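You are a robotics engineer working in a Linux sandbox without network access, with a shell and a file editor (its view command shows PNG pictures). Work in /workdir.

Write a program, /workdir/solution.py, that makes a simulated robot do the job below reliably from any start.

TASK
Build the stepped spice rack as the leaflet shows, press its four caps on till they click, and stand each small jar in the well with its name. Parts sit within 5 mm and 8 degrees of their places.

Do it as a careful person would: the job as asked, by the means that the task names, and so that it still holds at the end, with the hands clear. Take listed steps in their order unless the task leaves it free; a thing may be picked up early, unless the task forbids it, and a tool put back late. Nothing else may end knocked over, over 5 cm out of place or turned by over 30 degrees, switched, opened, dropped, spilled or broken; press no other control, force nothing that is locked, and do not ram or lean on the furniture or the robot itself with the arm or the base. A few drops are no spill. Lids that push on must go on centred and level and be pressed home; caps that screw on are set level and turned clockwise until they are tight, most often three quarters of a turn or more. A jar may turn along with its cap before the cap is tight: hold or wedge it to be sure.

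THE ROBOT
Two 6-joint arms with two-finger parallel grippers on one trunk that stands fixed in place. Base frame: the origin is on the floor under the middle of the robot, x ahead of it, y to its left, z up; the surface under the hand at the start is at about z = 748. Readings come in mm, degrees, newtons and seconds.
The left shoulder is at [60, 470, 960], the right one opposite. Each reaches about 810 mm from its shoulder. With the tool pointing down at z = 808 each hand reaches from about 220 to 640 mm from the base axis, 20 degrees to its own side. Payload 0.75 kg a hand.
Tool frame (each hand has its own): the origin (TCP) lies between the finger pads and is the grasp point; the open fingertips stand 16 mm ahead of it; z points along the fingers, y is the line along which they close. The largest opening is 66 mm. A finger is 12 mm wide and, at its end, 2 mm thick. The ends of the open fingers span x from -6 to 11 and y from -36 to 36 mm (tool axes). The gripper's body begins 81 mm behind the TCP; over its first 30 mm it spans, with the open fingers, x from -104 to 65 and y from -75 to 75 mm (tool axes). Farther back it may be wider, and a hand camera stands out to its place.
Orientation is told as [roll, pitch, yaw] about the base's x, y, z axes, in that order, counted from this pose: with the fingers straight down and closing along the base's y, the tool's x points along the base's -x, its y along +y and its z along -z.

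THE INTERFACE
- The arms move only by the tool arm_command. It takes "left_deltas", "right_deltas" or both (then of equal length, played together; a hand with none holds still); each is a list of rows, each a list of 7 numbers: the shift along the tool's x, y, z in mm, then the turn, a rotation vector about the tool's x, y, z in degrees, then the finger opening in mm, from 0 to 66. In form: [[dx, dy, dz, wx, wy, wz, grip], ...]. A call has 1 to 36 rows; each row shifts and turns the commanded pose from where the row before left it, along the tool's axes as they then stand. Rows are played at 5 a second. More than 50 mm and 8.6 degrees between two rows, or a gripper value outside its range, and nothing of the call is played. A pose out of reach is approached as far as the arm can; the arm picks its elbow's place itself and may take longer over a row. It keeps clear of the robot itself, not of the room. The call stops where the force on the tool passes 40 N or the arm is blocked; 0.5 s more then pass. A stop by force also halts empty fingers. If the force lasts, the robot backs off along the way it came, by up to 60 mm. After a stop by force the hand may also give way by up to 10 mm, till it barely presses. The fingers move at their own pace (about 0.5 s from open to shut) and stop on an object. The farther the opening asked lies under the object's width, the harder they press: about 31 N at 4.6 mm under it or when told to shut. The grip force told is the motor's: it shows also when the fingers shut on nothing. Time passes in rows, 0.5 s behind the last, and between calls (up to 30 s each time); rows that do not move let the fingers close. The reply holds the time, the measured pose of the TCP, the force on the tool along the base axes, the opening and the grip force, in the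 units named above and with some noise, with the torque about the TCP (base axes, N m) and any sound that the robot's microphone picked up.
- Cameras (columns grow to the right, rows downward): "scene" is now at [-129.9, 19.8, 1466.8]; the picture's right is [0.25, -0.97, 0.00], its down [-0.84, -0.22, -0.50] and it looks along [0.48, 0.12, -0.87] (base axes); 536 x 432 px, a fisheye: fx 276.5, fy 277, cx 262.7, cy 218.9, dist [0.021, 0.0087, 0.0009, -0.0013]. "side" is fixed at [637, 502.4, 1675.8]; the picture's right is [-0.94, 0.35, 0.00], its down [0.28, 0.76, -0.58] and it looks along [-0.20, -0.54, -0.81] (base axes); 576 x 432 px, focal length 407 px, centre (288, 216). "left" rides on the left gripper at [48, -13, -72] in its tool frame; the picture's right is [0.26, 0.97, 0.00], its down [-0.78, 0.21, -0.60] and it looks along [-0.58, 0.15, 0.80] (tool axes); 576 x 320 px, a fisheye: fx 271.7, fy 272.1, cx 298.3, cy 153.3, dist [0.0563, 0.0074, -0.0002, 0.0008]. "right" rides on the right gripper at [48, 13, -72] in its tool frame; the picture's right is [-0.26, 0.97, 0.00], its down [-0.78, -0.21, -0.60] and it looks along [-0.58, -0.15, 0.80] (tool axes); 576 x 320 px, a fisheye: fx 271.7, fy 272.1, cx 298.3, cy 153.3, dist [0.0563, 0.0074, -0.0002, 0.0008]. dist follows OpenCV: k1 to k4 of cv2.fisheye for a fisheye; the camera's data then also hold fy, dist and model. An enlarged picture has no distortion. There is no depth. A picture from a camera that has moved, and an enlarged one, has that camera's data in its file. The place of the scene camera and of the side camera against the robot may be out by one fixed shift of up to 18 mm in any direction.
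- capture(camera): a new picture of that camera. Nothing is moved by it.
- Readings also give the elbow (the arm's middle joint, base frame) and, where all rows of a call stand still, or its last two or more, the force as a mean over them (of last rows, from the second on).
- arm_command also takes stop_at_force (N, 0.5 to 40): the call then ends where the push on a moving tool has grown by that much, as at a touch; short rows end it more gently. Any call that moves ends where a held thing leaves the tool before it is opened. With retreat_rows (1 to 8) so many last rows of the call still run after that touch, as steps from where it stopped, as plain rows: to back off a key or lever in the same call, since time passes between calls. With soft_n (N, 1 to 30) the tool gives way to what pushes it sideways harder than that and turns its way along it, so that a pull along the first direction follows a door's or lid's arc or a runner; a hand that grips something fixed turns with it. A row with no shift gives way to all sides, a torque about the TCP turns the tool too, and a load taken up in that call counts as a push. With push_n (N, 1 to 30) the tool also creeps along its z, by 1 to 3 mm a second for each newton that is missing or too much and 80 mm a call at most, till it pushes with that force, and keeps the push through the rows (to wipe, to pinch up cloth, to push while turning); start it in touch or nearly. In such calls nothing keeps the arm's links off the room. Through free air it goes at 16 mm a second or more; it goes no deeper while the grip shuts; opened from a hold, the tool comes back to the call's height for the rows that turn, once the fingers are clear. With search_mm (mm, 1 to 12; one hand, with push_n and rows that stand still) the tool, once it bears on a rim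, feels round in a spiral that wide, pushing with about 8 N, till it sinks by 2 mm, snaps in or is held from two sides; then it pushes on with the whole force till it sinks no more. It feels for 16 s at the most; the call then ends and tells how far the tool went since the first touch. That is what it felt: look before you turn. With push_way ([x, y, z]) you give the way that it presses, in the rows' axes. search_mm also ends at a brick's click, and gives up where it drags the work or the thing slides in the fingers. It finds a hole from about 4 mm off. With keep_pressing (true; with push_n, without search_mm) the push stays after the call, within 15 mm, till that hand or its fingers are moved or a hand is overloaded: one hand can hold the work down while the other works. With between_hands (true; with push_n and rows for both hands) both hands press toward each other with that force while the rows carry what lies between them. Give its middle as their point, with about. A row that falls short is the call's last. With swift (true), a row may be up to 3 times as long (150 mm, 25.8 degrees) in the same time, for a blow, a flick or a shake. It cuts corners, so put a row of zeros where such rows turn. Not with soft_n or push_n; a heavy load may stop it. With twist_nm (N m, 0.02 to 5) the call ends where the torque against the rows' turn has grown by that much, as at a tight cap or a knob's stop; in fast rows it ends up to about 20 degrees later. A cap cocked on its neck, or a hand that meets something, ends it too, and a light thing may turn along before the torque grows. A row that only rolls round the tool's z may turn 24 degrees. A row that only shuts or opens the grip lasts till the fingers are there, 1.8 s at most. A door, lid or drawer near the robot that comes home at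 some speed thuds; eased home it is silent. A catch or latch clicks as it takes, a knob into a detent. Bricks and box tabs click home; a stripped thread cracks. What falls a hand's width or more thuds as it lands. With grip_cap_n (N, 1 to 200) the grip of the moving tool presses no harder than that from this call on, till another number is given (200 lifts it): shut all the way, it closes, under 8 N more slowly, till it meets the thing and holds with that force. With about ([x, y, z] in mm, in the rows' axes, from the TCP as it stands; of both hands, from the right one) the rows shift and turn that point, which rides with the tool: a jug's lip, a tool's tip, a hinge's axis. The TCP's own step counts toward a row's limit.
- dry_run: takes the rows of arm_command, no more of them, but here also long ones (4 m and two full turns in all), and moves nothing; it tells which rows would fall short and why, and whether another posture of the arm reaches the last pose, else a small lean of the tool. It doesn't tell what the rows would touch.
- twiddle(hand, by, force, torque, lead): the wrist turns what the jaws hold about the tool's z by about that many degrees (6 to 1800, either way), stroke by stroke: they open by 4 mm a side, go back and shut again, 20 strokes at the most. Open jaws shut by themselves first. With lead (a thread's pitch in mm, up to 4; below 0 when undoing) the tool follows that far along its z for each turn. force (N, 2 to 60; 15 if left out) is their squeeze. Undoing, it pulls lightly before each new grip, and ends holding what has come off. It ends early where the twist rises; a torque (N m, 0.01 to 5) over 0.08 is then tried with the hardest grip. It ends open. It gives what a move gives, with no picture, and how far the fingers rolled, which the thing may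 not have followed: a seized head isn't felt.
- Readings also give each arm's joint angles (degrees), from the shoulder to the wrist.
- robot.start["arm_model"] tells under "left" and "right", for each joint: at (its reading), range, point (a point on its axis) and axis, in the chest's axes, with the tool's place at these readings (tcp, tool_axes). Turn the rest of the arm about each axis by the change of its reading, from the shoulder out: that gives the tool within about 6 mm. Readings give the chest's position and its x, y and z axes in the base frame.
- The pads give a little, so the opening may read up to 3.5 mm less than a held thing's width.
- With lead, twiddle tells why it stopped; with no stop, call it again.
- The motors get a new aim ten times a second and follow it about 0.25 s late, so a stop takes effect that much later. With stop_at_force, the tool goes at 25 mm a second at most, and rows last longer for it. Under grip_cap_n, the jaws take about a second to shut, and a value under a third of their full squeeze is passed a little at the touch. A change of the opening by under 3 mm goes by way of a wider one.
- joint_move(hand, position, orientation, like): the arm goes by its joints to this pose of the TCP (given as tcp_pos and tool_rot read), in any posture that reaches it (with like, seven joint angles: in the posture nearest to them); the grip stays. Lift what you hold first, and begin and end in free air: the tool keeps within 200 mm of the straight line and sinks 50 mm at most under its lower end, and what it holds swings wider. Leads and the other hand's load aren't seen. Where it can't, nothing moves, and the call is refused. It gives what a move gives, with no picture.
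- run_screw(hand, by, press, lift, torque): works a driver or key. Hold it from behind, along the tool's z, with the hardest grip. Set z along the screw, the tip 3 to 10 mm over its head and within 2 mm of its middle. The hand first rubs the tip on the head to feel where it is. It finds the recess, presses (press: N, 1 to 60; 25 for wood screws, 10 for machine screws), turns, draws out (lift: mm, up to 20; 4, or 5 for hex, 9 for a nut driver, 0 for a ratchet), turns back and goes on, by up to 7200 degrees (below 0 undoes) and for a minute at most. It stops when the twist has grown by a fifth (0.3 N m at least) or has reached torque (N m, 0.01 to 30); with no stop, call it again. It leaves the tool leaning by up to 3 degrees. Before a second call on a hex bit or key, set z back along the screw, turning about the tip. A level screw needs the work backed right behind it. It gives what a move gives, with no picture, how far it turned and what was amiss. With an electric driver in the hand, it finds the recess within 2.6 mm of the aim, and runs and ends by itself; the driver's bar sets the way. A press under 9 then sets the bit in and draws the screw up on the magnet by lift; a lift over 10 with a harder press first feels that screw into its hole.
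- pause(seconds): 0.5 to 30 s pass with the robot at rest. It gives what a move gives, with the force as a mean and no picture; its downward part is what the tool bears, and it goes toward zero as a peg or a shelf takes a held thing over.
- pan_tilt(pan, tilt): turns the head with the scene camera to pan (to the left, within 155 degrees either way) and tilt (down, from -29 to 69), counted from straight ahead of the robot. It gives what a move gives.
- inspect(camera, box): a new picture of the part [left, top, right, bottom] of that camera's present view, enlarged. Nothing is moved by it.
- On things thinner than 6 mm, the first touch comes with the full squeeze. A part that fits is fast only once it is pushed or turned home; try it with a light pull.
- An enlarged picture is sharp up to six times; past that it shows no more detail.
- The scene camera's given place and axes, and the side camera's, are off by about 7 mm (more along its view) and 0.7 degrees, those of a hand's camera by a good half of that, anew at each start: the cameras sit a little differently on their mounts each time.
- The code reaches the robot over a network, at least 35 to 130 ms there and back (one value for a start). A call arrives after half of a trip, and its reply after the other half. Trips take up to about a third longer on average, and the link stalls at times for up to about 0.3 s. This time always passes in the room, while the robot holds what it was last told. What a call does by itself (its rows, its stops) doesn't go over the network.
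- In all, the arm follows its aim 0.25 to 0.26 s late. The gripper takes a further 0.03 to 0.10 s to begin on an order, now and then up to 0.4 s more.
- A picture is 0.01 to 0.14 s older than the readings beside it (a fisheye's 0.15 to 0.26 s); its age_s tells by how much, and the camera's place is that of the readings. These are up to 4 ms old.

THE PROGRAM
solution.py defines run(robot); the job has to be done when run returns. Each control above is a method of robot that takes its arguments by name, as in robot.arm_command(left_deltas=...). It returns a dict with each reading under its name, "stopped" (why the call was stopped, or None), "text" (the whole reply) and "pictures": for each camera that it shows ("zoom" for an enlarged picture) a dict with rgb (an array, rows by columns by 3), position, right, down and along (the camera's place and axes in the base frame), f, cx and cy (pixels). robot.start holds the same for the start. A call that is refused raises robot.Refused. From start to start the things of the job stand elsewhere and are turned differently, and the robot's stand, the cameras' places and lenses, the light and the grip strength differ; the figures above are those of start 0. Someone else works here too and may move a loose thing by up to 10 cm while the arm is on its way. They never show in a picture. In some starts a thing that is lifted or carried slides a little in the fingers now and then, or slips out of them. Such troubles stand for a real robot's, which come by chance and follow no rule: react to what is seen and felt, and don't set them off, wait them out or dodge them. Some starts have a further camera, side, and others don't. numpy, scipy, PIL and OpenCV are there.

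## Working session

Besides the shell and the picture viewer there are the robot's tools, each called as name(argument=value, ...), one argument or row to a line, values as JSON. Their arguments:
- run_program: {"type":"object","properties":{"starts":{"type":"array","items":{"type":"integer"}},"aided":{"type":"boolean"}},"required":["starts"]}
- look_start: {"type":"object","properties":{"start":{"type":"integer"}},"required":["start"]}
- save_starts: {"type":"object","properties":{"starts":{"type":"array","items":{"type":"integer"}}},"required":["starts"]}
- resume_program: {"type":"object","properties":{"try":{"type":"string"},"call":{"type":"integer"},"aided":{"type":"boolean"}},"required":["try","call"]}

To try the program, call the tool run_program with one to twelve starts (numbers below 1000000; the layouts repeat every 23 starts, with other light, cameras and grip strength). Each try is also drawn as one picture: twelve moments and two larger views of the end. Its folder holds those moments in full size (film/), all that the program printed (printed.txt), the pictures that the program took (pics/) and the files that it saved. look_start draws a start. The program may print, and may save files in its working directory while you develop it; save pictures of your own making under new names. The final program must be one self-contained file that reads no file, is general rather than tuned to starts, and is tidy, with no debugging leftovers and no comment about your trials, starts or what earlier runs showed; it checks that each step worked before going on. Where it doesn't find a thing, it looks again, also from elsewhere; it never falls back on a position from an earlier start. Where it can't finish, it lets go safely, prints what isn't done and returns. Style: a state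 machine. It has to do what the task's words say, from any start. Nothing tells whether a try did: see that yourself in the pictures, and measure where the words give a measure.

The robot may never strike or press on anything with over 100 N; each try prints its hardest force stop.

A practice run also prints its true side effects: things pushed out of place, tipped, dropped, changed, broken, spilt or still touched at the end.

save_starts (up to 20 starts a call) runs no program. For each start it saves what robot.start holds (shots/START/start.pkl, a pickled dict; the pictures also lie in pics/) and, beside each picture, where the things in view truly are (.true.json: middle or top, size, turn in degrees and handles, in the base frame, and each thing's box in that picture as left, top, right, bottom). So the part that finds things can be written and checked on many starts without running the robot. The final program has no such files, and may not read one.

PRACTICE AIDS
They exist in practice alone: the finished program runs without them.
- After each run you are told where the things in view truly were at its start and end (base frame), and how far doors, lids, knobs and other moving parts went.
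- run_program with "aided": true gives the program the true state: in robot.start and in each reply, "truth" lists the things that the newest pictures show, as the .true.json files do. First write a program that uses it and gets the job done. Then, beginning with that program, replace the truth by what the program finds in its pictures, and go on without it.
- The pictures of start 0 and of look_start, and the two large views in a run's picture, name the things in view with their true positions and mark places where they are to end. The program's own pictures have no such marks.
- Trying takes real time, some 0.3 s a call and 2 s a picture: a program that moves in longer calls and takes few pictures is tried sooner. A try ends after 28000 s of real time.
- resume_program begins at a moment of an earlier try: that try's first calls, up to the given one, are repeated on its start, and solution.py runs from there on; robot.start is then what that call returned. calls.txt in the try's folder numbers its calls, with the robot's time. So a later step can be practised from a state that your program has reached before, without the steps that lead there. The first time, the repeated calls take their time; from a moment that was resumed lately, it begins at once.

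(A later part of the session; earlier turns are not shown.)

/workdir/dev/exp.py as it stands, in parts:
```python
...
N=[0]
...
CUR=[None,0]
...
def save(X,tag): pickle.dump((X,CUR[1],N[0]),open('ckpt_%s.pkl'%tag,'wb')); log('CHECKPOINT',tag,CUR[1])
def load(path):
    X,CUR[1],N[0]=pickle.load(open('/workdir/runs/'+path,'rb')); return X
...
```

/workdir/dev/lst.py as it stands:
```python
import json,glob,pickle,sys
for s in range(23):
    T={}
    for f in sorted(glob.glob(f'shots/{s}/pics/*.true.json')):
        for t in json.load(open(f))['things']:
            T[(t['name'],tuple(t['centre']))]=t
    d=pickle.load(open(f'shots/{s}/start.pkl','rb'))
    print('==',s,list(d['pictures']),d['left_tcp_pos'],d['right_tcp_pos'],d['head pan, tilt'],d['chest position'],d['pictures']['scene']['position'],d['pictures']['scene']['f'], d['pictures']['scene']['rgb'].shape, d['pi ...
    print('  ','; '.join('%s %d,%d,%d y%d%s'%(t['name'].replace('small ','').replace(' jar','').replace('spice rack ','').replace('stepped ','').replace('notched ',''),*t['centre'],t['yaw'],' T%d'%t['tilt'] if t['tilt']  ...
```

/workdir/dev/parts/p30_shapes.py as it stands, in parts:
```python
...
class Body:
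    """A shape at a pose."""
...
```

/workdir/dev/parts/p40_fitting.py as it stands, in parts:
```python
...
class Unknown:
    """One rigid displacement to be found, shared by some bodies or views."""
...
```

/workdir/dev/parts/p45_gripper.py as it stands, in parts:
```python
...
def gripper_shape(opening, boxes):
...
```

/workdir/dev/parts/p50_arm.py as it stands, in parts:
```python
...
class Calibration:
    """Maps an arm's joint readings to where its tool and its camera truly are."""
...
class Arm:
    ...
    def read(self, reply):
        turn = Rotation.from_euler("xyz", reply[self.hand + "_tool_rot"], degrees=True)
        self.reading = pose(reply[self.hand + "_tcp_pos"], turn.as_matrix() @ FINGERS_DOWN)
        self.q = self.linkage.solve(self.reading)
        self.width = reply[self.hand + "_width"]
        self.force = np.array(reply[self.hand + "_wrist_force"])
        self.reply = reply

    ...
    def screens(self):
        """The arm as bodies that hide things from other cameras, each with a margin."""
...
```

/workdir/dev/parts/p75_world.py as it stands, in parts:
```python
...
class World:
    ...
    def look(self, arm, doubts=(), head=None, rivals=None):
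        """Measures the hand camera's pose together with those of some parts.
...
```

```bash
cd /workdir; cat dev/parts/p75_world.py; cat dev/exp.py dev/lib.py solution.py dev/data.py dev/viz.py
```

```text
# ----------------------------------------------------------------------------------------------
# What is known of the bench, kept up to date by looking
# ----------------------------------------------------------------------------------------------

class Head:
    """The scene camera, which stays turned to the bench."""

    def __init__(self, robot):
        self.robot = robot
        robot.pan_tilt(pan=0.0, tilt=48.0)
        self.wide = View(robot.capture(camera="scene")["pictures"]["scene"])
        self.correction = np.eye(4)

    def enlarged(self, centre, half):
        """An enlarged picture of a square that lies within the camera's view."""
        size = np.array([self.wide.width, self.wide.height])
        half = int(np.clip(half, size[0] / 12.0, size[1] / 2.0))
        centre = np.clip(np.round(centre).astype(int), half, size - half)
        box = [*(centre - half).tolist(), *(centre + half).tolist()]
        view = View(self.robot.inspect(camera="scene", box=box)["pictures"]["zoom"])
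        view.frame = self.correction @ view.told
        return view

    def zoom(self, point, radius):
        half = radius * self.wide.focal[0] / length(point - self.wide.position)
        return self.enlarged(self.wide.project(point), half)

    def tiles(self, columns=5, rows=2):
        """Enlarged pictures that together cover the bench."""
        pixels = self.wide.project(box_points((*BENCH_LOW + 30.0, TABLE_TOP),
                                              (*BENCH_HIGH - 20.0, TABLE_TOP + 80.0), 150.0))
        low, high = pixels.min(axis=0), pixels.max(axis=0)
        half = 0.55 * max((high - low) / (columns, rows))
        return [self.enlarged((u, v), half) for v in np.linspace(low[1] + half, high[1] - half, rows)
                for u in np.linspace(low[0] + half, high[0] - half, columns)]

    def correct(self, view):
        self.correction = view.frame @ inverse(view.told)
        self.wide.frame = self.correction @ self.wide.told


class World:
    """The arms, the cameras and the parts whose places are known."""

    PICTURE_DELAY = 0.5

    def __init__(self, robot):
        self.robot = robot
        self.arms = [Arm(robot, hand) for hand in HANDS]
        self.head = None
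        self.parts = []
        stand = Shape().box((-300, -650, 0), (185, 650, 835))
        for arm in self.arms:
            stand.drum(*arm.linkage.shoulder[:2], 110.0, 835, 1020)
        self.stand = Part("robot", np.eye(4), shape=stand)

    def one(self, kind):
        return next(part for part in self.parts if part.kind == kind)

    def rack(self):
        return [part for part in self.parts if part.mounted]

    def obstacles(self, *left_out):
        return [part for part in self.parts if part not in left_out] + [self.stand]

    def missing(self, kind):
        """The names of the parts of a kind whose places are not known."""
        names = list(STOCK[kind])
        for part in self.parts:
            if part.kind == kind:
                names.remove(part.name)
        return names

    # Pictures

    def screened(self, views):
        screens = [screen for arm in self.arms for screen in arm.screens()]
        for view in views:
            view.screens = screens
        return views

    def hand_view(self, arm):
        """A picture of the hand camera at its calibrated pose."""
        time.sleep(self.PICTURE_DELAY)
        calibration = arm.calibration
        reply = self.robot.capture(camera=arm.hand)
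        view = View(reply["pictures"][arm.hand])
        view.reply = reply  # DEV
        arm.q = arm.linkage.solve(view.told @ inverse(calibration.mount))
        view.frame = calibration.camera(arm.tool)
        unsure = math.sqrt(calibration.covariance.diagonal()[calibration.MOUNT][:3].max())
        view.screens = [(Body(gripper_shape(arm.width, HAND_BOXES[:1]), arm.tool), 0.7 + unsure)]
        if arm.held:
            arm.held.frame = arm.load
        return view

    def look(self, arm, doubts=(), head=None, rivals=None):
        """Measures the hand camera's pose together with those of some parts.

        doubts pairs groups of parts with the spread of their pose; head is a point and a radius
        for a picture of the head camera; rivals is a part and other poses that it may be in.
        Returns the fit, or None if the pictures do not bear the scene out.
        """
        view = self.hand_view(arm)
        views = [view] + (self.screened([self.head.zoom(*head)]) if head else [])
        prior = arm.calibration.doubt(arm.q)
        held = [arm.held] if arm.held else []
        near = [part for part in self.parts if part.kind != "leaflet"
                and (length(part.middle - view.position) < 520.0 or part.kind == "board")]
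        near += [part for group, _ in doubts for part in group if part not in near]
        before = {thing: thing.frame for thing in views + near}
        suspect, frames = rivals or (None, [])
        best = None
        for frame in [None, *frames]:
            restore(before)
            if frame is not None:
                suspect.frame = frame
            unknowns = [Unknown([view] + held, np.linalg.cholesky(prior))]
            unknowns += [Unknown(list(group), scatter, group[0].middle) for group, scatter in doubts]
            fit = Fit(views, near, unknowns).run(6000 if np.trace(prior[:3, :3]) > 25.0 else 800)
            fit.frames = {thing: thing.frame for thing in before}
            if best is None or fit.evidence() > best.evidence() + 1.0:
                best = fit
            if all(fit.weakest(u) > 0.7 for u in unknowns if u.members == [suspect]):
                break
        restore(best.frames)
        share, count = best.support()
        self.shown(best)  # DEV
        if share < 0.5 or count < 25:
            restore(before)
            return None
        arm.calibration.learn(arm.q, view.frame, np.linalg.inv(best.unknowns[0].covariance)
                              - np.linalg.inv(prior))
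        best.doubted = [u.members[0] for u in best.unknowns[1:] if len(u.members) == 1
                        and not best.bears_out(u)]
        restore({part: before[part] for part in best.doubted})
        if held and arm.held not in best.doubted:
            arm.grasp = inverse(arm.held.frame) @ arm.tool
        return best

    def shown(self, fit):  # DEV
        pass  # DEV

    # Moving about

    def clearance(self, arm, terrain, path, margin):
        """The least height of the hand and its load over the things near a path of postures."""
        tools = np.array([arm.calibration.tool(q) for q in path])
        gaps = [terrain.finger_gap(tools, arm.width, margin), terrain.arm_gap(arm, path, tools, margin)]
        if arm.held:
            points = place(inverse(arm.grasp), body_points(arm.held.shape, 14.0))
            gaps.append(terrain.gap(tools, points, margin))
        return np.min(gaps)

    def transit(self, arm, goal):
        """Takes the hand to a posture: up as far as needed, across, and down."""
        for other in self.arms:
            if other is not arm and np.abs(other.q - other.parking).max() > 8.0:
                self.transit(other, other.parking)
        terrain = Terrain(self.obstacles(arm.held))
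        rises = (0.0, 25.0, 50.0, 80.0, 115.0, 155.0, 200.0, 260.0)
        ends = [[arm.lifted(q, rise) for rise in rises] for q in (arm.q, goal)]
        best = None
        for up, down in sorted(itertools.product(range(len(rises)), repeat=2), key=sum):
            start, end = ends[0][up], ends[1][down]
            if np.isfinite(start + end).all() and np.isfinite([*ends[0][:up], *ends[1][:down]]).all():
                path = np.linspace(start, end, math.ceil(np.abs(end - start).max() / 3.0) + 2)
                room = self.clearance(arm, terrain, path, 22.0)
                if best is None or room > best[0]:
                    best = room, ends[0][1:up + 1] + ends[1][down::-1]
                if room > 18.0:
                    break
        log("   transit room %.0f" % best[0], len(best[1]))
        if best[0] < 0.0:
            raise Bumped("no free way")
        arm.travel(best[1])

    def viewpoints(self, arm, spot, distance=260.0):
        """Easy postures, clear of everything, from which the hand camera looks at a spot."""
        mount = arm.calibration.mount
        tools = np.array([pose(spot, axes) @ pose(-mount[:3, 3] - distance * mount[:3, 2])
                          for axes in (tool_axes(heading, tilt) for heading in range(-180, 180, 30)
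                                       for tilt in (-30, -10, 10, 30))])
        q = arm.calibration.rough_joints(tools)
        easy = strain(q) < 1.5
        q, tools, terrain = q[easy], tools[easy], Terrain(self.obstacles(arm.held))
        if not len(q):
            return []
        room = np.minimum(terrain.finger_gap(tools, FULL_OPENING, 40.0),
                          terrain.arm_gap(arm, q, tools, 40.0))
        return list(q[(room > 30.0) & (tools[:, 2, 3] > BOARD_TOP + 130.0)])

    # Finding things

    def survey(self):
        """Parks the arms and finds the board and all that the head camera can see on it."""
        for arm in self.arms:
            arm.swing(arm.parking)
        self.head = Head(self.robot)
        views = self.screened(self.head.tiles())
        board = find_board(views)
        if board is None:
            return None
        self.head.correct(views[0])
        self.parts = [board]
        self.discover(views)
        return views

    def discover(self, views, witnesses=(), low=BENCH_LOW, high=BENCH_HIGH):
        """Searches pictures from one place for the parts that are missing."""
        kinds = [kind for kind in STOCK if self.missing(kind)]
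        if kinds:
            finder = Finder(views, self.parts, witnesses, low, high)
            for kind in kinds:
                self.parts += finder.find(kind, self.missing(kind))

    def review(self, views, witnesses=()):
        """Tests the loose parts against pictures, and forgets those that are not borne out."""
        held = [arm.held for arm in self.arms]
        loose = [part for part in self.parts
                 if part.kind in HOVER and not part.mounted and part not in held]
        self.parts = [part for part in self.parts if part not in loose]
        finder = Finder(views, self.parts, witnesses)
        for kind in HOVER:
            candidates = [twin for part in loose if part.kind == kind
                          for twin in finder.levels(kind, part.frame)]
            self.parts += finder.choose(candidates, self.missing(kind))

    def calibrate(self, arm, spots):
        """Looks at each spot from the posture that teaches most about the arm."""
        views = []
        for spot in spots:
            options = self.viewpoints(arm, spot)
            if options:
                self.transit(arm, max(options, key=lambda q: np.linalg.slogdet(
                    arm.calibration.doubt(q))[1] - 0.006 * np.abs(q - arm.q).max()))
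                fit = self.look(arm)
                if fit:
                    views.append(fit.views[0])
        return views


def restore(frames):
    for thing, frame in frames.items():
        thing.frame = frame
"""dev helpers for experiments"""
from viz import *
import lib,time,os
START=int(os.getcwd().split('start')[-1]) if 'start' in os.getcwd() else 0
if 'start' in os.getcwd(): LOGFILE[0]=open('log.txt','w')
def truth(r):
    t=r.get('truth') or []; return t['things'] if isinstance(t,dict) else t
N=[0]
def shown(self,fit):
    N[0]+=1; cv2.imwrite('fit%03d.jpg'%N[0],np.hstack([np.pad(i,((0,(536 if len(fit.views)>1 else len(i))-len(i)),(0,0),(0,0))) for i in [draw(v,fit.bodies) for v in fit.views]]))
    log('   look %d sup %.2f %d'%(N[0],*fit.support()),'cam',fit.unknowns[0].twist,*['| %s %.2f %d w%.2f %s'%(u.members[0].name,*fit.support(u.members[0]),fit.weakest(u),u.twist) for u in fit.unknowns[1:]])
World.shown=shown
def rel(A,B):
    D=inverse(A)@B; return np.r_[D[:3,3],rotation_vector(D[:3,:3])]
CUR=[None,0]
class Proxy:
    def __getattr__(s,k):
        if k.startswith('__'): raise AttributeError(k)
        v=getattr(CUR[0],k)
        if k in('start','Refused'): return v
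        def f(*a,**kw):
            CUR[1]+=1; r=v(*a,**kw)
            if r.get('stopped'): log('   STOP',k,r['stopped'])
            for line in r['text'].split('\n'):
                if 'sound' in line.lower() or 'heard' in line.lower(): log('   TEXT',line[:200])
            return r
        return f
def attach(robot): CUR[0]=robot; return Proxy()
def save(X,tag): pickle.dump((X,CUR[1],N[0]),open('ckpt_%s.pkl'%tag,'wb')); log('CHECKPOINT',tag,CUR[1])
def load(path):
    X,CUR[1],N[0]=pickle.load(open('/workdir/runs/'+path,'rb')); return X
def _gs(self):
    d=dict(self.__dict__); d.pop('tone',None); d.pop('reply',None); return d
def _ss(self,d):
    self.__dict__.update(d); self.tone=cv2.GaussianBlur(np.log(self.rgb.astype(np.float32)+24.0),(0,0),0.7)
View.__getstate__=_gs; View.__setstate__=_ss
"""dev: all parts in one namespace"""
import glob as _g, os as _o
for _f in sorted(_g.glob('/workdir/dev/parts/p*.py')):
    exec(compile(open(_f).read(), _f, 'exec'), globals())
import sys,os; sys.path.insert(0,'/workdir/dev')
os.environ['OMP_NUM_THREADS']='1'
from exp import *
def run(robot):
    robot=attach(robot); cv2.setNumThreads(1)
    W=World(robot); t0=time.process_time()
    tiles=W.survey(); log('survey',time.process_time()-t0,{k:W.missing(k) for k in STOCK if W.missing(k)})
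    first=[(p.kind,p.frame,p.name) for p in W.parts]
    B=W.one('board'); views=[]
    for a in W.arms:
        spots=[(30,60),(-60,130),(-30,290),(30,140),(-90,20),(0,400),(-80,200)] if a.side>0 else [(30,-60),(-60,-130),(-70,-290),(80,-300),(-90,-20),(-60,-450),(100,-450),(170,-300)]
        views+=W.calibrate(a,place(B.frame,[(x,y,0) for x,y in spots]))
        log(a.hand,a.calibration.values)
    log('cal',time.process_time()-t0)
    save((W,tiles,views),'cal')
from viz import *
import json,glob
def tiles(s):
    wide,V,arms=pickle.load(open('/workdir/data/tiles%d.pkl'%s,'rb'))
    for v in V+[wide]: v.tone=cv2.GaussianBlur(np.log(v.rgb.astype(np.float32)+24.0),(0,0),0.7)
    return wide,V
def true(s):
    T={}
    for f in sorted(glob.glob(f'/workdir/shots/{s%23}/pics/*.true.json')):
        for t in json.load(open(f))['things']: T[(t['name'],tuple(t['centre']))]=t
    return list(T.values())
KINDS=('plinth','side','shelf','rail','jar')
def true_parts(s):
    P=[]
    for t in true(s):
        n=t['name'];x,y,z=t['centre']
        k=[k for k in KINDS if k in n][0]
        p=Part(k,flat_pose(x,y,z-35 if k=='jar' else 760,t['yaw']+90),n); p.t=t; P.append(p)
    return P
def fixed(s):
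    import os
    wide,V=tiles(s); f='/workdir/data/corr%d.npy'%s
    if not os.path.exists(f):
        P=[p for p in true_parts(s) if not p.t['tilt']]
        U=Unknown(V,spread(12,.7)); F=Fit(V,P,[U]).run(3000)
        Us=[Unknown(p,p.scatter((.5,.5,0),(0,0,.4))) for p in P]; F=Fit(V,P,[Unknown(V,spread(2,.2))]+Us).run(0)
        print(s,F.support(),twist_between(V[0].told,V[0].frame))
        np.save(f,V[0].frame@inverse(V[0].told))
    C=np.load(f)
    for v in V+[wide]: v.frame=C@v.told
    return wide,V
def mosaic(V,origin,ex,ey,rx,ry,res):
    xs=np.arange(rx[0],rx[1],res);ys=np.arange(ry[1],ry[0],-res)
    P=np.array(origin)+xs[None,:,None]*np.array(ex)+ys[:,None,None]*np.array(ey)
    im=np.zeros(P.shape[:2]+(3,),np.uint8); best=np.zeros(im.shape[:2])
    for v in V:
        px=v.project(P); m=np.minimum(px,v.width-1-px).min(-1); k=m>best
        im[k]=v.sample(v.rgb,px)[k]; best[k]=m[k]
    return im[:,:,::-1].copy()
class FakeRobot:
    def __init__(s): s.start=pickle.load(open('/workdir/shots/0/start.pkl','rb'))
def layout(s):
    P=[Part(k,f,n) for k,f,n in pickle.load(open('/workdir/data/layout%d.pkl'%s,'rb'))]
    return P
from raw import *
from mont import mont
np.set_printoptions(linewidth=200,suppress=True,precision=2)
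def draw(view,bodies,screens=(),scale=1,crop=None,col=(0,255,0)):
    im=cv2.resize(view.rgb[:,:,::-1],None,fx=scale,fy=scale,interpolation=cv2.INTER_CUBIC).copy()
    if bodies:
        F=Fit([view],bodies,[Unknown(view,spread(1,1))],screens)
        px,al,no,sl,ow=F.probes(view)
        for p,a in zip(px,al):
            A=((p-a*.6+.5)*scale-.5)*16;B=((p+a*.6+.5)*scale-.5)*16
            cv2.line(im,tuple(A.round().astype(int)),tuple(B.round().astype(int)),col,1,cv2.LINE_AA,4)
    if crop is not None: im=im[crop[1]*scale:crop[3]*scale,crop[0]*scale:crop[2]*scale]
    return im
def ortho(view,origin,ex,ey,rx,ry,res=0.25,grid=10):
    xs=np.arange(rx[0],rx[1],res);ys=np.arange(ry[1],ry[0],-res)
    P=np.array(origin)+xs[None,:,None]*np.array(ex)+ys[:,None,None]*np.array(ey)
    im=view.sample(view.rgb,view.project(P))[:,:,::-1].copy()
    for x in range(int(np.ceil(rx[0]/grid))*grid,int(rx[1]),grid):
        u=int(round((x-rx[0])/res))
        for y in range(int(np.ceil(ry[0]/grid))*grid,int(ry[1]),grid):
            v=int(round((ry[1]-y)/res)); cv2.drawMarker(im,(u,v),(0,255,0),0,5,1)
        if x%(2*grid)==0: cv2.putText(im,str(x),(u-8,12),0,.4,(0,0,255),1)
    for y in range(int(np.ceil(ry[0]/grid))*grid,int(ry[1]),grid):
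        cv2.putText(im,str(y),(0,int((ry[1]-y)/res)+4),0,.4,(0,0,255),1)
    return im
def pics(L,kind,h): return [e for e in L if e['kind']==kind and e['h']==h]
def pic(e): return list(e['r']['pictures'].values())[0]
```

```bash
cd /workdir; cat runs/022_start0/log.txt; ls runs/022_start0; python3 dev/lst.py
```

```text
survey 64.89530955699999 {'jar': ['paprika'], 'cap': ['cap']}
   transit room 86 1
   look 1 sup 0.40 76 cam [-3.76  7.98  2.29  0.98  0.33 -0.81]
   transit room 87 1
   look 2 sup 0.00 0 cam [-15.2    4.03   4.87   1.06   0.28   0.23]
   transit room 115 1
   look 3 sup 0.68 140 cam [-3.43  6.64  2.74  0.44  0.57  0.58]
   transit room 85 1
   look 4 sup 0.50 203 cam [-9.8  -1.73 -1.37  0.29 -0.18  0.37]
   transit room 44 1
   look 5 sup 0.81 196 cam [-7.55 -2.   -2.35  0.65  0.59 -0.15]
   transit room 29 1
   look 6 sup 0.57 146 cam [-2.65 -3.7   3.67 -0.17 -0.56 -0.44]
   transit room 96 1
   look 7 sup 0.49 120 cam [-0.35  0.72 -1.02 -0.96  0.5   0.08]
left [ 0.6   0.04 -0.63 -0.15  0.58  1.27 -5.41  8.86  1.46  0.4  -0.09 -0.1   0.    0.09  0.02  0.41  0.79  0.    3.3  -0.59 -7.44  0.25 -0.17 -0.05]
   transit room 96 1
   transit room 73 1
   look 8 sup 0.00 0 cam [-15.8    6.02  -1.41  -0.44   0.86   2.2 ]
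   transit room 66 1
   look 9 sup 0.00 0 cam [-14.27  -1.38  -2.16   0.65   0.82   1.29]
   transit room 64 1
   look 10 sup 0.37 29 cam [-19.89  -2.14   3.97   0.26   0.05  -0.12]
   transit room 63 1
   look 11 sup 0.48 118 cam [-10.82  -3.08 -10.51   1.78   1.96   0.91]
   transit room 63 1
   look 12 sup 0.81 158 cam [-15.32   3.25  -4.08  -0.68   1.14   2.17]
   transit room 56 1
   look 13 sup 0.81 74 cam [ 3.65 -5.   -0.15  0.18 -0.36  0.02]
   transit room 78 1
   look 14 sup 0.85 133 cam [-3.47  1.04  2.55 -0.28 -0.62 -0.04]
   transit room 69 1
   look 15 sup 0.76 145 cam [-0.44  0.   -0.71  0.27 -0.16 -0.01]
right [ 0.63  1.   -0.26  0.61  0.78 -1.6  -7.97 -2.86 -2.33 -0.13 -0.23  0.11  0.   -0.07 -0.02 -0.5  -0.14 -0.   -2.    1.09 -1.1  -0.05 -0.26 -0.05]
cal 75.217767544
CHECKPOINT cal 47
calls.txt
ckpt_cal.pkl
film
film.png
fit001.jpg
fit002.jpg
fit003.jpg
fit004.jpg
fit005.jpg
fit006.jpg
fit007.jpg
fit008.jpg
fit009.jpg
fit010.jpg
fit011.jpg
fit012.jpg
fit013.jpg
fit014.jpg
fit015.jpg
log.txt
pics
printed.txt
solution.py
== 0 ['scene', 'right', 'left', 'side'] [288.0, 9.8, 1040.0] [434.3, -366.5, 1028.9] [14.5, 60.1] [0.2, -0.0, 960.0] [-129.9   19.8 1466.8] 276.5 (432, 536, 3) 271.7 (320, 576, 3)
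   dark shelf 537,336,767 y-11; light shelf 490,210,767 y0; rail 490,143,770 y0; cinnamon 598,-538,768 y-180 T90; curry 472,-296,795 y-166; dill 337,-137,795 y-169; paprika 345,-324,795 y-6; pepper 681,-483,783 y-95; poppy 505,-534,783 y42; rose 515,-393,795 y163; salt 710,-348,783 y-72; sumac 326,-439,795 y131; turmeric 550,-280,795 y-81; plinth 550,-60,770 y-90; side 385,-150,822 y180; side 385,30,822 y180
== 1 ['scene', 'right', 'left', 'side'] [385.3, 160.1, 974.4] [314.4, -160.5, 1034.4] [-14.9, 40.0] [-0.0, 0.0, 959.9] [-105.5  -27.  1499.4] 276.5 (432, 536, 3) 271.7 (320, 576, 3)
   dark shelf 491,481,767 y-11; light shelf 453,348,767 y0; rail 453,281,770 y0; cinnamon 522,-140,795 y112; curry 598,-308,795 y105; dill 455,-203,795 y3; paprika 620,-225,795 y-132; pepper 371,-305,795 y55; poppy 516,-216,795 y-99; rose 370,-395,783 y-14; salt 506,-382,783 y-123; sumac 596,-381,783 y-46; turmeric 287,65,795 y-44; plinth 514,78,770 y-90; side 349,167,822 y-180; side 350,-13,822 y-180
== 2 ['scene', 'right', 'left', 'side'] [324.9, 138.6, 1016.8] [372.0, -239.8, 1060.1] [-4.6, 51.5] [-0.1, 0.0, 960.1] [-115.4   -7.4 1479.5] 276.5 (432, 536, 3) 271.7 (320, 576, 3)
   dark shelf 527,481,765 y6 T13; light shelf 490,310,767 y0; rail 490,243,770 y0; cinnamon 701,-255,783 y-94; curry 425,-302,795 y-86; dill 352,-386,795 y-44; paprika 550,-367,795 y48; pepper 621,-253,795 y-135; poppy 715,-337,783 y120; rose 509,-450,783 y159; salt 425,-61,795 y-4; sumac 638,-180,795 y139; turmeric 328,-57,795 y80; plinth 550,40,770 y-90; side 385,-50,822 y-180; side 385,130,822 y-180
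== 3 ['scene', 'right', 'left', 'side'] [348.1, 51.2, 972.9] [337.7, -357.6, 997.3] [-8.1, 27.7] [0.2, -0.2, 960.0] [ -93.7  -16.1 1523.1] 276.5 (432, 536, 3) 271.7 (320, 576, 3)
   dark shelf 485,418,766 y26 T6; light shelf 498,245,767 y-1; rail 497,178,770 y-1; cinnamon 619,-247,795 y-109; curry 346,-324,795 y81; dill 589,-512,768 y-1 T90; paprika 427,-528,783 y-16; pepper 730,-466,768 y46 T90; poppy 622,-326,795 y-134; rose 311,-471,783 y-139; salt 333,-156,795 y-9; sumac 428,-313,795 y-172; turmeric 410,-245,795 y50; plinth 553,-26,770 y-91; side 386,-113,822 y179; side 390,67,822 y179
== 4 ['scene', 'right', 'left', 'side'] [322.9, 144.1, 1055.9] [335.0, -109.0, 1021.7] [17.6, 33.8] [0.0, 0.0, 960.0] [-101.7   33.4 1511.1] 276.5 (432, 536, 3) 271.7 (320, 576, 3)
   dark shelf 477,532,765 y173 T12; light shelf 440,360,767 y0; rail 440,293,770 y0; cinnamon 526,-272,795 y155; curry 498,-122,795 y-130; dill 446,-400,768 y1 T90; paprika 365,-188,795 y-171; pepper 372,-48,795 y-90; poppy 289,-78,795 y-144; rose 361,-394,768 y-1 T90; salt 354,-260,795 y-175; sumac 298,-231,795 y4; turmeric 657,-243,783 y-159; plinth 500,90,770 y-90; side 335,0,822 y-180; side 335,180,822 y-180
== 5 ['scene', 'right', 'left', 'side'] [321.3, 145.7, 1026.0] [270.4, -100.0, 1074.9] [-15.0, 42.7] [-0.1, -0.1, 959.9] [-108.1  -26.4 1494.6] 276.5 (432, 536, 3) 271.7 (320, 576, 3)
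   dark shelf 526,396,767 y6; light shelf 490,310,767 y0; rail 490,243,770 y0; cinnamon 577,-169,795 y129; curry 577,-435,783 y160; dill 413,-342,795 y-163; paprika 410,-218,795 y178; pepper 386,-438,783 y-122; poppy 611,-246,795 y126; rose 724,-404,768 y77 T90; salt 623,-313,795 y-23; sumac 483,-323,795 y-64; turmeric 508,-415,783 y-135; plinth 550,40,770 y-90; side 385,-50,822 y-180; side 385,130,822 y-180
== 6 ['scene', 'right', 'left', 'side'] [332.2, 120.1, 1027.3] [365.0, -201.6, 1009.1] [17.0, 68.8] [0.1, 0.0, 960.1] [-144.4   19.1 1455.8] 276.5 (432, 536, 3) 271.7 (320, 576, 3)
   dark shelf 441,497,767 y-3; light shelf 440,360,767 y0; rail 440,293,770 y0; cinnamon 535,-403,768 y-4 T90; curry 437,-384,783 y68; dill 526,-109,795 y169; paprika 348,-388,768 y180 T90; pepper 277,47,795 y-84; poppy 678,-215,768 y-91 T90; rose 646,-281,783 y-78; salt 278,-91,795 y69; sumac 531,-198,795 y129; turmeric 433,-209,795 y-115; plinth 500,90,770 y-90; side 335,0,822 y-180; side 335,180,822 y-180
== 7 ['scene', 'right', 'left', 'side'] [351.4, 26.9, 1007.0] [371.9, -343.5, 1027.5] [1.9, 55.8] [0.0, -0.1, 960.1] [-121.1    2.8 1473. ] 276.5 (432, 536, 3) 271.7 (320, 576, 3)
   dark shelf 475,385,766 y-150 T6; light shelf 490,210,767 y0; rail 490,143,770 y0; cinnamon 709,-354,783 y104; curry 690,-419,783 y-128; dill 610,-555,768 y-180 T90; paprika 499,-546,783 y-103; pepper 551,-426,795 y-97; poppy 579,-295,795 y120; rose 447,-554,768 y-177 T90; salt 422,-279,795 y177; sumac 362,-416,795 y109; turmeric 326,-170,795 y-91; plinth 550,-60,770 y-90; side 385,-150,822 y-180; side 385,30,822 y-180
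== 8 ['scene', 'right', 'left', 'side'] [338.6, 99.7, 996.2] [356.2, -217.6, 1069.3] [-10.4, 32.5] [-0.0, 0.0, 960.1] [ -97.4  -20.  1513.7] 276.5 (432, 536, 3) 271.7 (320, 576, 3)
   dark shelf 474,415,767 y-170; light shelf 490,310,767 y0; rail 490,243,770 y0; cinnamon 592,-321,795 y-131; curry 476,-376,795 y79; dill 622,-419,783 y37; paprika 559,-171,795 y16; pepper 354,-422,783 y-66; poppy 699,-375,783 y-65; rose 548,-435,783 y146; salt 470,-444,783 y93; sumac 697,-283,783 y-139; turmeric 459,-187,795 y-95; plinth 550,40,770 y-90; side 385,-50,822 y-180; side 385,130,822 y-180
== 9 ['scene', 'right', 'left', 'side'] [346.8, 63.6, 1021.9] [359.5, -211.9, 998.4] [-10.7, 49.3] [0.0, -0.0, 959.9] [-114.   -17.6 1483.1] 276.5 (432, 536, 3) 271.7 (320, 576, 3)
   dark shelf 484,352,767 y1; light shelf 485,262,767 y1; rail 487,195,770 y1; cinnamon 626,-225,795 y-107; curry 449,-544,783 y0; dill 686,-453,783 y180; paprika 627,-299,795 y-98; pepper 615,-499,768 y-179 T90; poppy 512,-292,795 y-78; rose 691,-344,783 y-67; salt 530,-462,783 y70; sumac 511,-378,795 y-169; turmeric 327,-60,795 y119; plinth 551,-6,770 y-89; side 384,80,822 y-179; side 388,-100,822 y-179
== 10 ['scene', 'right', 'left', 'side'] [351.8, 0.8, 972.6] [339.3, -323.9, 1075.8] [-10.1, 55.6] [-0.1, 0.1, 960.0] [-122.   -15.1 1473.3] 276.5 (432, 536, 3) 271.7 (320, 576, 3)
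   dark shelf 548,365,767 y22; light shelf 484,209,767 y0; rail 484,142,770 y0; cinnamon 471,-430,795 y-145; curry 403,-295,795 y105; dill 320,-478,795 y-116; paprika 498,-265,795 y106; pepper 322,-67,795 y-101; poppy 673,-337,783 y-93; rose 545,-561,768 y176 T90; salt 368,-388,795 y-179; sumac 550,-435,795 y-155; turmeric 502,-350,795 y-167; plinth 543,-62,770 y-90; side 377,-151,822 y180; side 378,29,822 y180
== 11 ['scene', 'right', 'left', 'side'] [267.2, 110.8, 1080.5] [358.5, -213.5, 1032.6] [17.4, 53.5] [0.0, -0.0, 959.9] [-121.8   26.6 1476.6] 276.5 (432, 536, 3) 271.7 (320, 576, 3)
   dark shelf 447,536,763 y-177 T13; light shelf 450,377,767 y-170; rail 486,293,770 y0; cinnamon 408,-172,795 y173; curry 511,-289,795 y163; dill 345,-146,795 y-155; paprika 377,-389,783 y-8; pepper 620,-150,795 y50; poppy 494,-388,783 y4; rose 595,-306,795 y-8; salt 362,-247,795 y109; sumac 675,-315,783 y45; turmeric 696,-167,783 y-135; plinth 544,90,770 y-90; side 379,1,822 y180; side 380,180,822 y180
== 12 ['scene', 'right', 'left', 'side'] [335.8, 107.1, 1029.1] [382.6, -165.1, 975.2] [20.5, 39.4] [0.0, 0.0, 960.1] [-108.    37.  1500.6] 276.5 (432, 536, 3) 271.7 (320, 576, 3)
   dark shelf 540,450,767 y0; light shelf 540,360,767 y0; rail 540,293,770 y0; cinnamon 695,-370,783 y81; curry 686,-306,795 y-78; dill 399,-224,795 y131; paprika 421,-378,783 y14; pepper 474,-195,795 y28; poppy 602,-271,795 y-18; rose 387,-310,795 y-29; salt 360,-379,783 y97; sumac 581,-372,783 y119; turmeric 486,-303,795 y-82; plinth 618,96,770 y96; side 435,0,822 y-180; side 435,180,822 y-180
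== 13 ['scene', 'right', 'left', 'side'] [351.3, 19.2, 972.4] [415.8, -380.4, 1094.9] [-13.4, 34.6] [0.0, 0.1, 960.0] [-100.2  -25.4 1509.6] 276.5 (432, 536, 3) 271.7 (320, 576, 3)
   dark shelf 440,350,767 y0; light shelf 440,260,767 y0; rail 440,193,770 y0; cinnamon 520,-388,795 y57; curry 421,-414,795 y-173; dill 515,-503,768 y1 T90; paprika 507,-320,795 y149; pepper 354,-258,795 y-10; poppy 585,-502,768 y-2 T90; rose 665,-266,783 y-86; salt 504,-212,795 y-145; sumac 667,-342,783 y-36; turmeric 398,-333,795 y129; plinth 500,-10,770 y-90; side 335,-100,822 y-180; side 335,80,822 y-180
== 14 ['scene', 'right', 'left', 'side'] [284.4, 49.9, 1059.5] [305.8, -176.0, 1085.9] [-10.6, 35.4] [-0.0, 0.0, 960.1] [ -99.7  -20.1 1508. ] 276.5 (432, 536, 3) 271.7 (320, 576, 3)
   dark shelf 606,518,767 y155; light shelf 529,364,767 y0; rail 530,297,770 y0; cinnamon 635,-123,795 y117; curry 511,-272,795 y-52; dill 499,-382,783 y-5; paprika 402,-320,795 y-135; pepper 541,-192,795 y100; poppy 584,-269,795 y139; rose 761,-189,783 y91; salt 727,-295,783 y106; sumac 586,-392,783 y128; turmeric 544,-112,795 y131; plinth 591,95,770 y-90; side 425,184,822 y-180; side 427,4,822 y-180
== 15 ['scene', 'right', 'left', 'side'] [333.8, 114.0, 1042.8] [331.3, -120.1, 1007.5] [17.8, 51.0] [0.1, 0.2, 960.1] [-118.9   28.2 1480.5] 276.5 (432, 536, 3) 271.7 (320, 576, 3)
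   dark shelf 511,452,767 y177; light shelf 440,360,767 y0; rail 440,293,770 y0; cinnamon 542,-200,795 y37; curry 395,-296,795 y32; dill 353,-126,795 y2; paprika 566,-362,783 y136; pepper 494,-297,795 y101; poppy 490,-125,795 y-105; rose 333,-373,783 y-179; salt 641,-318,783 y11; sumac 570,-278,795 y-81; turmeric 672,-178,768 y92 T90; plinth 490,99,770 y85; side 335,0,822 y180; side 335,180,822 y180
== 16 ['scene', 'right', 'left', 'side'] [283.7, 49.3, 1039.6] [359.0, -212.6, 1050.4] [15.2, 68.8] [0.0, -0.1, 959.9] [-143.9   17.1 1455.8] 276.5 (432, 536, 3) 271.7 (320, 576, 3)
   dark shelf 540,400,767 y0; light shelf 540,310,767 y0; rail 540,243,770 y0; cinnamon 745,-235,783 y-35; curry 509,-373,795 y96; dill 516,-312,795 y-76; paprika 606,-427,783 y134; pepper 584,-314,795 y-84; poppy 372,-438,783 y-121; rose 536,-435,783 y-151; salt 476,-185,795 y118; sumac 701,-386,795 y-20; turmeric 644,-228,795 y1; plinth 600,40,770 y-90; side 435,-50,822 y-180; side 435,130,822 y-180
== 17 ['scene', 'right', 'left', 'side'] [346.6, 63.5, 973.8] [357.0, -216.6, 1053.2] [-13.0, 67.7] [0.0, 0.0, 960.0] [-141.5  -15.1 1456.9] 276.5 (432, 536, 3) 271.7 (320, 576, 3)
   dark shelf 453,425,767 y-160; light shelf 449,269,767 y-1; rail 448,202,770 y-1; cinnamon 650,-477,768 y44 T90; curry 287,-250,795 y-105; dill 416,-488,783 y138; paprika 599,-231,795 y178; pepper 305,-497,783 y-37; poppy 408,-210,795 y-82; rose 536,-324,795 y164; salt 319,-333,795 y86; sumac 606,-334,795 y-114; turmeric 513,-483,783 y78; plinth 505,-2,770 y-91; side 338,-89,822 y179; side 341,91,822 y179
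== 18 ['scene', 'right', 'left', 'side'] [335.8, 108.6, 974.4] [354.0, -221.0, 1068.1] [19.2, 40.9] [0.1, -0.0, 960.0] [-108.6   34.3 1497.9] 276.5 (432, 536, 3) 271.7 (320, 576, 3)
   dark shelf 438,526,766 y143 T6; light shelf 440,360,767 y0; rail 440,293,770 y0; cinnamon 518,-114,795 y-39; curry 291,36,795 y19; dill 501,-212,795 y164; paprika 429,-388,783 y-170; pepper 368,-321,795 y-9; poppy 655,-264,783 y-163; rose 288,-179,795 y-121; salt 552,-277,795 y-138; sumac 359,-262,795 y103; turmeric 285,-56,795 y-132; plinth 500,90,770 y-90; side 335,0,822 y-180; side 335,180,822 y-180
== 19 ['scene', 'right', 'left', 'side'] [335.8, 106.9, 1005.2] [309.8, -169.0, 1081.2] [-12.7, 34.2] [-0.2, -0.0, 960.0] [ -99.5  -24.2 1510.4] 276.5 (432, 536, 3) 271.7 (320, 576, 3)
   dark shelf 581,502,767 y-171; light shelf 553,348,767 y-2; rail 552,281,770 y-2; cinnamon 393,-206,795 y-12; curry 533,-224,795 y128; dill 557,-148,795 y115; paprika 595,-422,783 y116; pepper 451,-286,795 y-142; poppy 671,-381,783 y146; rose 372,-137,795 y-9; salt 462,-410,768 y-2 T90; sumac 687,-235,795 y2; turmeric 533,-417,783 y178; plinth 606,76,770 y-92; side 438,-9,822 y178; side 443,171,822 y178
== 20 ['scene', 'right', 'left', 'side'] [350.2, 34.8, 1014.7] [374.2, -360.9, 999.8] [-1.8, 38.2] [-0.1, 0.0, 960.2] [-100.4   -3.4 1502.7] 276.5 (432, 536, 3) 271.7 (320, 576, 3)
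   dark shelf 412,410,767 y178; light shelf 546,274,767 y178; rail 424,195,770 y-178; cinnamon 650,-376,783 y56; curry 472,-382,795 y-17; dill 275,-227,795 y-68; paprika 500,-306,795 y-84; pepper 332,-315,795 y-10; poppy 668,-300,783 y104; rose 551,-437,795 y177; salt 289,-82,795 y-104; sumac 279,-480,783 y-136; turmeric 424,-234,795 y46; plinth 500,-10,770 y-90; side 335,-100,822 y-180; side 335,80,822 y-180
== 21 ['scene', 'right', 'left', 'side'] [386.0, 156.9, 973.9] [324.7, -137.6, 1019.7] [-19.7, 41.9] [-0.1, 0.0, 960.0] [-109.9  -34.9 1496. ] 276.5 (432, 536, 3) 271.7 (320, 576, 3)
   dark shelf 540,483,766 y-136 T5; light shelf 493,307,767 y0; rail 493,240,770 y0; cinnamon 500,-454,768 y180 T90; curry 410,-447,768 y179 T90; dill 315,-416,783 y95; paprika 421,-248,795 y-94; pepper 509,-204,795 y-168; poppy 549,-290,795 y177; rose 651,-239,795 y128; salt 346,-209,795 y176; sumac 597,-371,795 y50; turmeric 579,-199,795 y144; plinth 552,37,770 y-90; side 386,-52,822 y180; side 387,128,822 y180
== 22 ['scene', 'right', 'left', 'side'] [344.7, 70.4, 1012.3] [402.2, -269.0, 1061.8] [19.3, 50.2] [0.0, -0.0, 959.7] [-118.7   30.9 1481.7] 276.5 (432, 536, 3) 271.7 (320, 576, 3)
   dark shelf 490,400,767 y0; light shelf 490,310,767 y0; rail 490,243,770 y0; cinnamon 397,-351,795 y-26; curry 670,-410,783 y170; dill 491,-313,795 y77; paprika 583,-367,795 y110; pepper 697,-310,783 y-71; poppy 349,-278,795 y177; rose 473,-182,795 y149; salt 427,14,795 y175; sumac 413,-437,783 y55; turmeric 326,-52,795 y-2; plinth 550,40,770 y-90; side 385,-50,822 y-180; side 385,130,822 y-180
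```

```bash
cd /workdir; cat dev/mont.py; cat dev/raw.py; python3 dev/mont.py v/a.jpg 3 1 runs/022_start0/fit00{1,2,4,6,7,8,9}.jpg runs/022_start0/fit01{0,1}.jpg
```

```text
import sys,cv2,numpy as np
def mont(files,cols,out,scale=1.0,label=True):
    ims=[cv2.imread(f) if isinstance(f,str) else f for f in files]
    ims=[cv2.resize(i,None,fx=scale,fy=scale,interpolation=cv2.INTER_CUBIC if scale>1 else cv2.INTER_AREA) for i in ims]
    h=max(i.shape[0] for i in ims);w=max(i.shape[1] for i in ims)
    rows=(len(ims)+cols-1)//cols
    M=np.zeros((rows*h,cols*w,3),np.uint8)
    for k,i in enumerate(ims):
        if label and isinstance(files[k],str):
            t=files[k].split('/'); t=t[-1][:-4]+(' '+t[-3][-10:] if len(t)>2 else '')
            cv2.putText(i,t,(2,12),0,0.45,(0,0,0),3);cv2.putText(i,t,(2,12),0,0.45,(0,255,255),1)
        M[k//cols*h:k//cols*h+i.shape[0],k%cols*w:k%cols*w+i.shape[1]]=i
    cv2.imwrite(out,M)
if __name__=='__main__':
    mont(sys.argv[4:],int(sys.argv[2]),sys.argv[1],float(sys.argv[3]))
import sys,pickle,time; sys.path.insert(0,'/workdir/dev')
from lib import *
def rpy(R): return Rotation.from_matrix(R@FINGERS_DOWN).as_euler('xyz',degrees=True).tolist()
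def read(r,h): return pose(r[h+'_tcp_pos'],Rotation.from_euler('xyz',r[h+'_tool_rot'],degrees=True).as_matrix()@FINGERS_DOWN)
LK={'left':Linkage([60,470,960],True),'right':Linkage([60,-470,960],False)}
class Raw:
    def __init__(s,robot): s.r=robot; s.cmd={}; s.log=[]; s.grip={'left':66,'right':66}; s.last=robot.start
    def rec(s,kind,h,r,**k):
        s.log.append(dict(kind=kind,h=h,r=r,cmd={a:b.copy() for a,b in s.cmd.items()},**k)); 
        if 'left_tcp_pos' in r: s.last=r
        return r
    def jm(s,h,T):
        r=s.r.joint_move(hand=h,position=T[:3,3].tolist(),orientation=rpy(T[:3,:3])); s.cmd[h]=T.copy(); return s.rec('jm',h,r)
    def go(s,h,T,step=40,still=0,grip=None,**k):
        if grip is not None: s.grip[h]=grip
        A=s.cmd[h]; tw=twist_between(A,T); n=max(1,int(np.ceil(max(length(tw[:3])/step,length(tw[3:])/8))))
        rows=[];P=A
        for i in range(1,n+1):
            N=nudged(A,tw*i/n); D=inverse(P)@N; rows.append([*D[:3,3],*rotation_vector(D[:3,:3]),s.grip[h]]); P=N
        rows+=[[0]*6+[s.grip[h]]]*still
        r=s.r.arm_command(**{h+'_deltas':[[float(x) for x in w] for w in rows]},**k); s.cmd[h]=T.copy(); 
        if r['stopped']: print('STOP',r['stopped'])
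        return s.rec('go',h,r,n=n)
    def cap(s,c,**k): return s.rec('cap',c,s.r.capture(camera=c),state=s.last,**k)
    def zoom(s,c,box,**k): return s.rec('zoom',c,s.r.inspect(camera=c,box=[int(b) for b in box]),state=s.last,**k)
    def zoom_at(s,c,p,X,w,**k):
        d=np.array(X)-p['position']; x,y,z=d@p['right'],d@p['down'],d@p['along']
        rr=np.hypot(x,y); th=np.arctan2(rr,z); th=th*(1+p['dist'][0]*th**2+p['dist'][1]*th**4)
        u,v=p['cx']+p['f']*th*x/rr,p['cy']+p['f']*th*y/rr
        H,W=p['rgb'].shape[:2]
        return s.zoom(c,[max(0,u-w),max(0,v-w),min(W,u+w),min(H,v+w)],**k)
    def save(s): pickle.dump(s.log,open('log.pkl','wb'))
```

View /workdir/v/a.jpg

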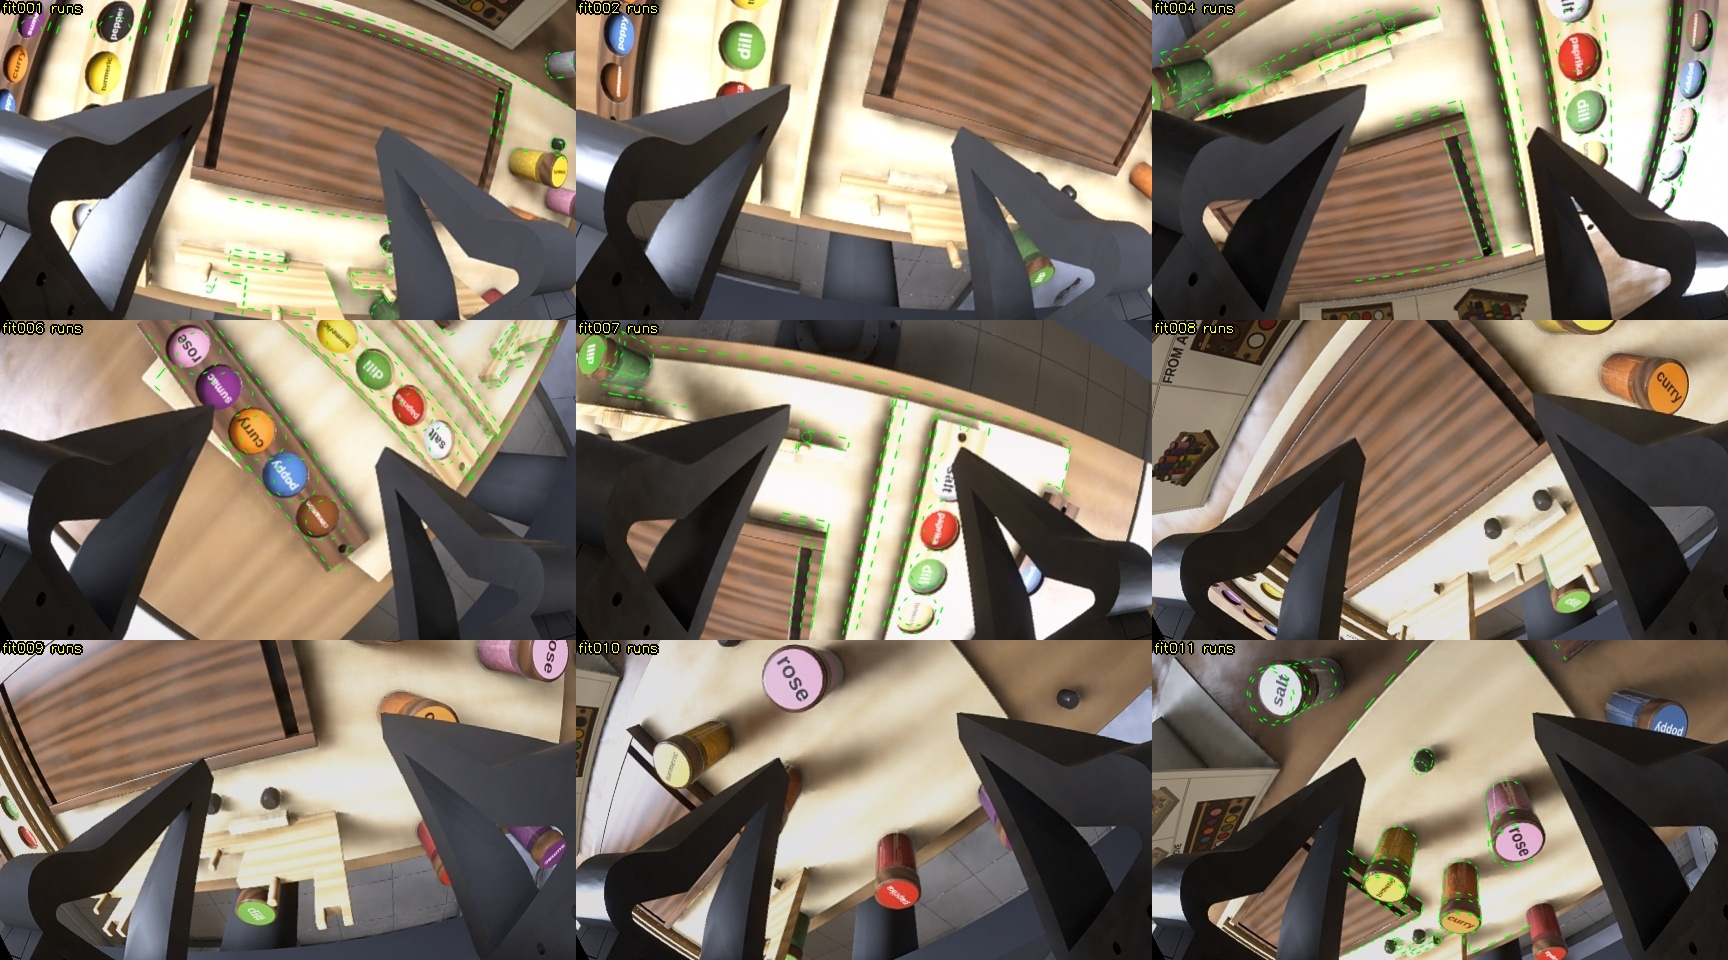

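```bash
cd /workdir; ls runs/022_start0/pics | head -60; cat runs/022_start0/pics/$(ls runs/022_start0/pics | grep left.json | tail -1); tail -5 runs/022_start0/calls.txt | cut -c1-200
```

```text
000_left.json
000_left.png
000_right.json
000_right.png
000_scene.json
000_scene.png
000_side.json
000_side.png
005_scene.json
005_scene.png
006_zoom.json
006_zoom.png
007_zoom.json
007_zoom.png
008_zoom.json
008_zoom.png
009_zoom.json
009_zoom.png
010_zoom.json
010_zoom.png
011_zoom.json
011_zoom.png
012_zoom.json
012_zoom.png
013_zoom.json
013_zoom.png
014_zoom.json
014_zoom.png
015_zoom.json
015_zoom.png
018_left.json
018_left.png
020_left.json
020_left.png
023_left.json
023_left.png
026_left.json
026_left.png
029_left.json
029_left.png
033_left.json
033_left.png
036_left.json
036_left.png
041_right.json
041_right.png
043_right.json
043_right.png
046_right.json
046_right.png
048_right.json
048_right.png
051_right.json
051_right.png
055_right.json
055_right.png
058_right.json
058_right.png
060_right.json
060_right.png
{"position": [375.0, 100.0, 1014.0], "right": [-0.2182, 0.9697, 0.1106], "down": [0.971, 0.2044, 0.1234], "along": [0.097, 0.1343, -0.9862], "f": 271.7, "cx": 298.3, "cy": 153.3, "fy": 272.1, "dist": [0.0563, 0.0074, -0.0002, 0.0008], "model": "fisheye", "age_s": 0.221}43 122.7 s capture
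44 128.9 s arm_command
45 129.5 s capture
46 133.0 s arm_command
47 133.6 s capture
```

```bash
cd /workdir; python3 - <<'E'
import re
p='dev/parts/p75_world.py'; s=open(p).read()
s=s.replace('''        view.screens = [(Body(gripper_shape(arm.width, HAND_BOXES[:1]), arm.tool), 0.7 + unsure)]
''','''        view.screens = [(Body(gripper_shape(arm.width, HAND_BOXES[:1]), arm.tool), 0.7 + unsure)]
''')
s=s.replace('''        held = [arm.held] if arm.held else []
        near =''','''        held = [arm.held] if arm.held else []
        riding = [view, view.screens[0][0]] + held
        near =''')
s=s.replace("before = {thing: thing.frame for thing in views + near}","before = {thing: thing.frame for thing in views + near + riding}")
s=s.replace("Unknown([view] + held, np.linalg.cholesky(prior))","Unknown(riding, np.linalg.cholesky(prior))")
open(p,'w').write(s)
E
cat > dev/t25.py <<'E'
"""replay the hand pictures of a run through look()"""
from exp import *
import glob,json,sys
from PIL import Image
def picture(f):
    d=json.load(open(f[:-4]+'.json')); d['rgb']=np.array(Image.open(f).convert('RGB')); return d
class Fake:
    def capture(s,camera): return {'pictures':{camera:picture(s.f)}}
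if __name__=='__main__':
  time.sleep=lambda t:0
  for S in sys.argv[1:]:
    run='022_start'+S; W,tiles,views=load(run+'/ckpt_cal.pkl'); F=Fake(); CUR[0]=F
    os.makedirs('/tmp/o'+S,exist_ok=True); os.chdir('/tmp/o'+S); LOGFILE[0]=sys.stdout; N[0]=0; views=[]
    for a in W.arms:
        a.calibration=Calibration(a.linkage,a.calibration.mount)
        for f in sorted(glob.glob(f'/workdir/runs/{run}/pics/*_{a.hand}.png'))[1:]:
            F.f=f; t=time.time(); fit=W.look(a)
            if fit: views.append(fit.views[0])
        log(S,a.hand,a.calibration.values)
    save((W,tiles,views),'cal')
E
cd dev; (python3 t25.py 0 4 > /tmp/a.txt & python3 t25.py 6 13 > /tmp/b.txt; wait); cat /tmp/a.txt /tmp/b.txt
```

```text
Traceback (most recent call last):
  File "/workdir/dev/t25.py", line 17, in <module>
    F.f=f; t=time.time(); fit=W.look(a)
                              ~~~~~~^^^
  File "/workdir/dev/parts/p75_world.py", line 104, in look
    view = self.hand_view(arm)
  File "/workdir/dev/parts/p75_world.py", line 86, in hand_view
    reply = self.robot.capture(camera=arm.hand)
  File "/workdir/dev/exp.py", line 24, in f
    for line in r['text'].split('\n'):
                ~^^^^^^^^
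KeyError: 'text'
Traceback (most recent call last):
  File "/workdir/dev/t25.py", line 17, in <module>
    F.f=f; t=time.time(); fit=W.look(a)
                              ~~~~~~^^^
  File "/workdir/dev/parts/p75_world.py", line 104, in look
    view = self.hand_view(arm)
  File "/workdir/dev/parts/p75_world.py", line 86, in hand_view
    reply = self.robot.capture(camera=arm.hand)
  File "/workdir/dev/exp.py", line 24, in f
    for line in r['text'].split('\n'):
                ~^^^^^^^^
KeyError: 'text'
```

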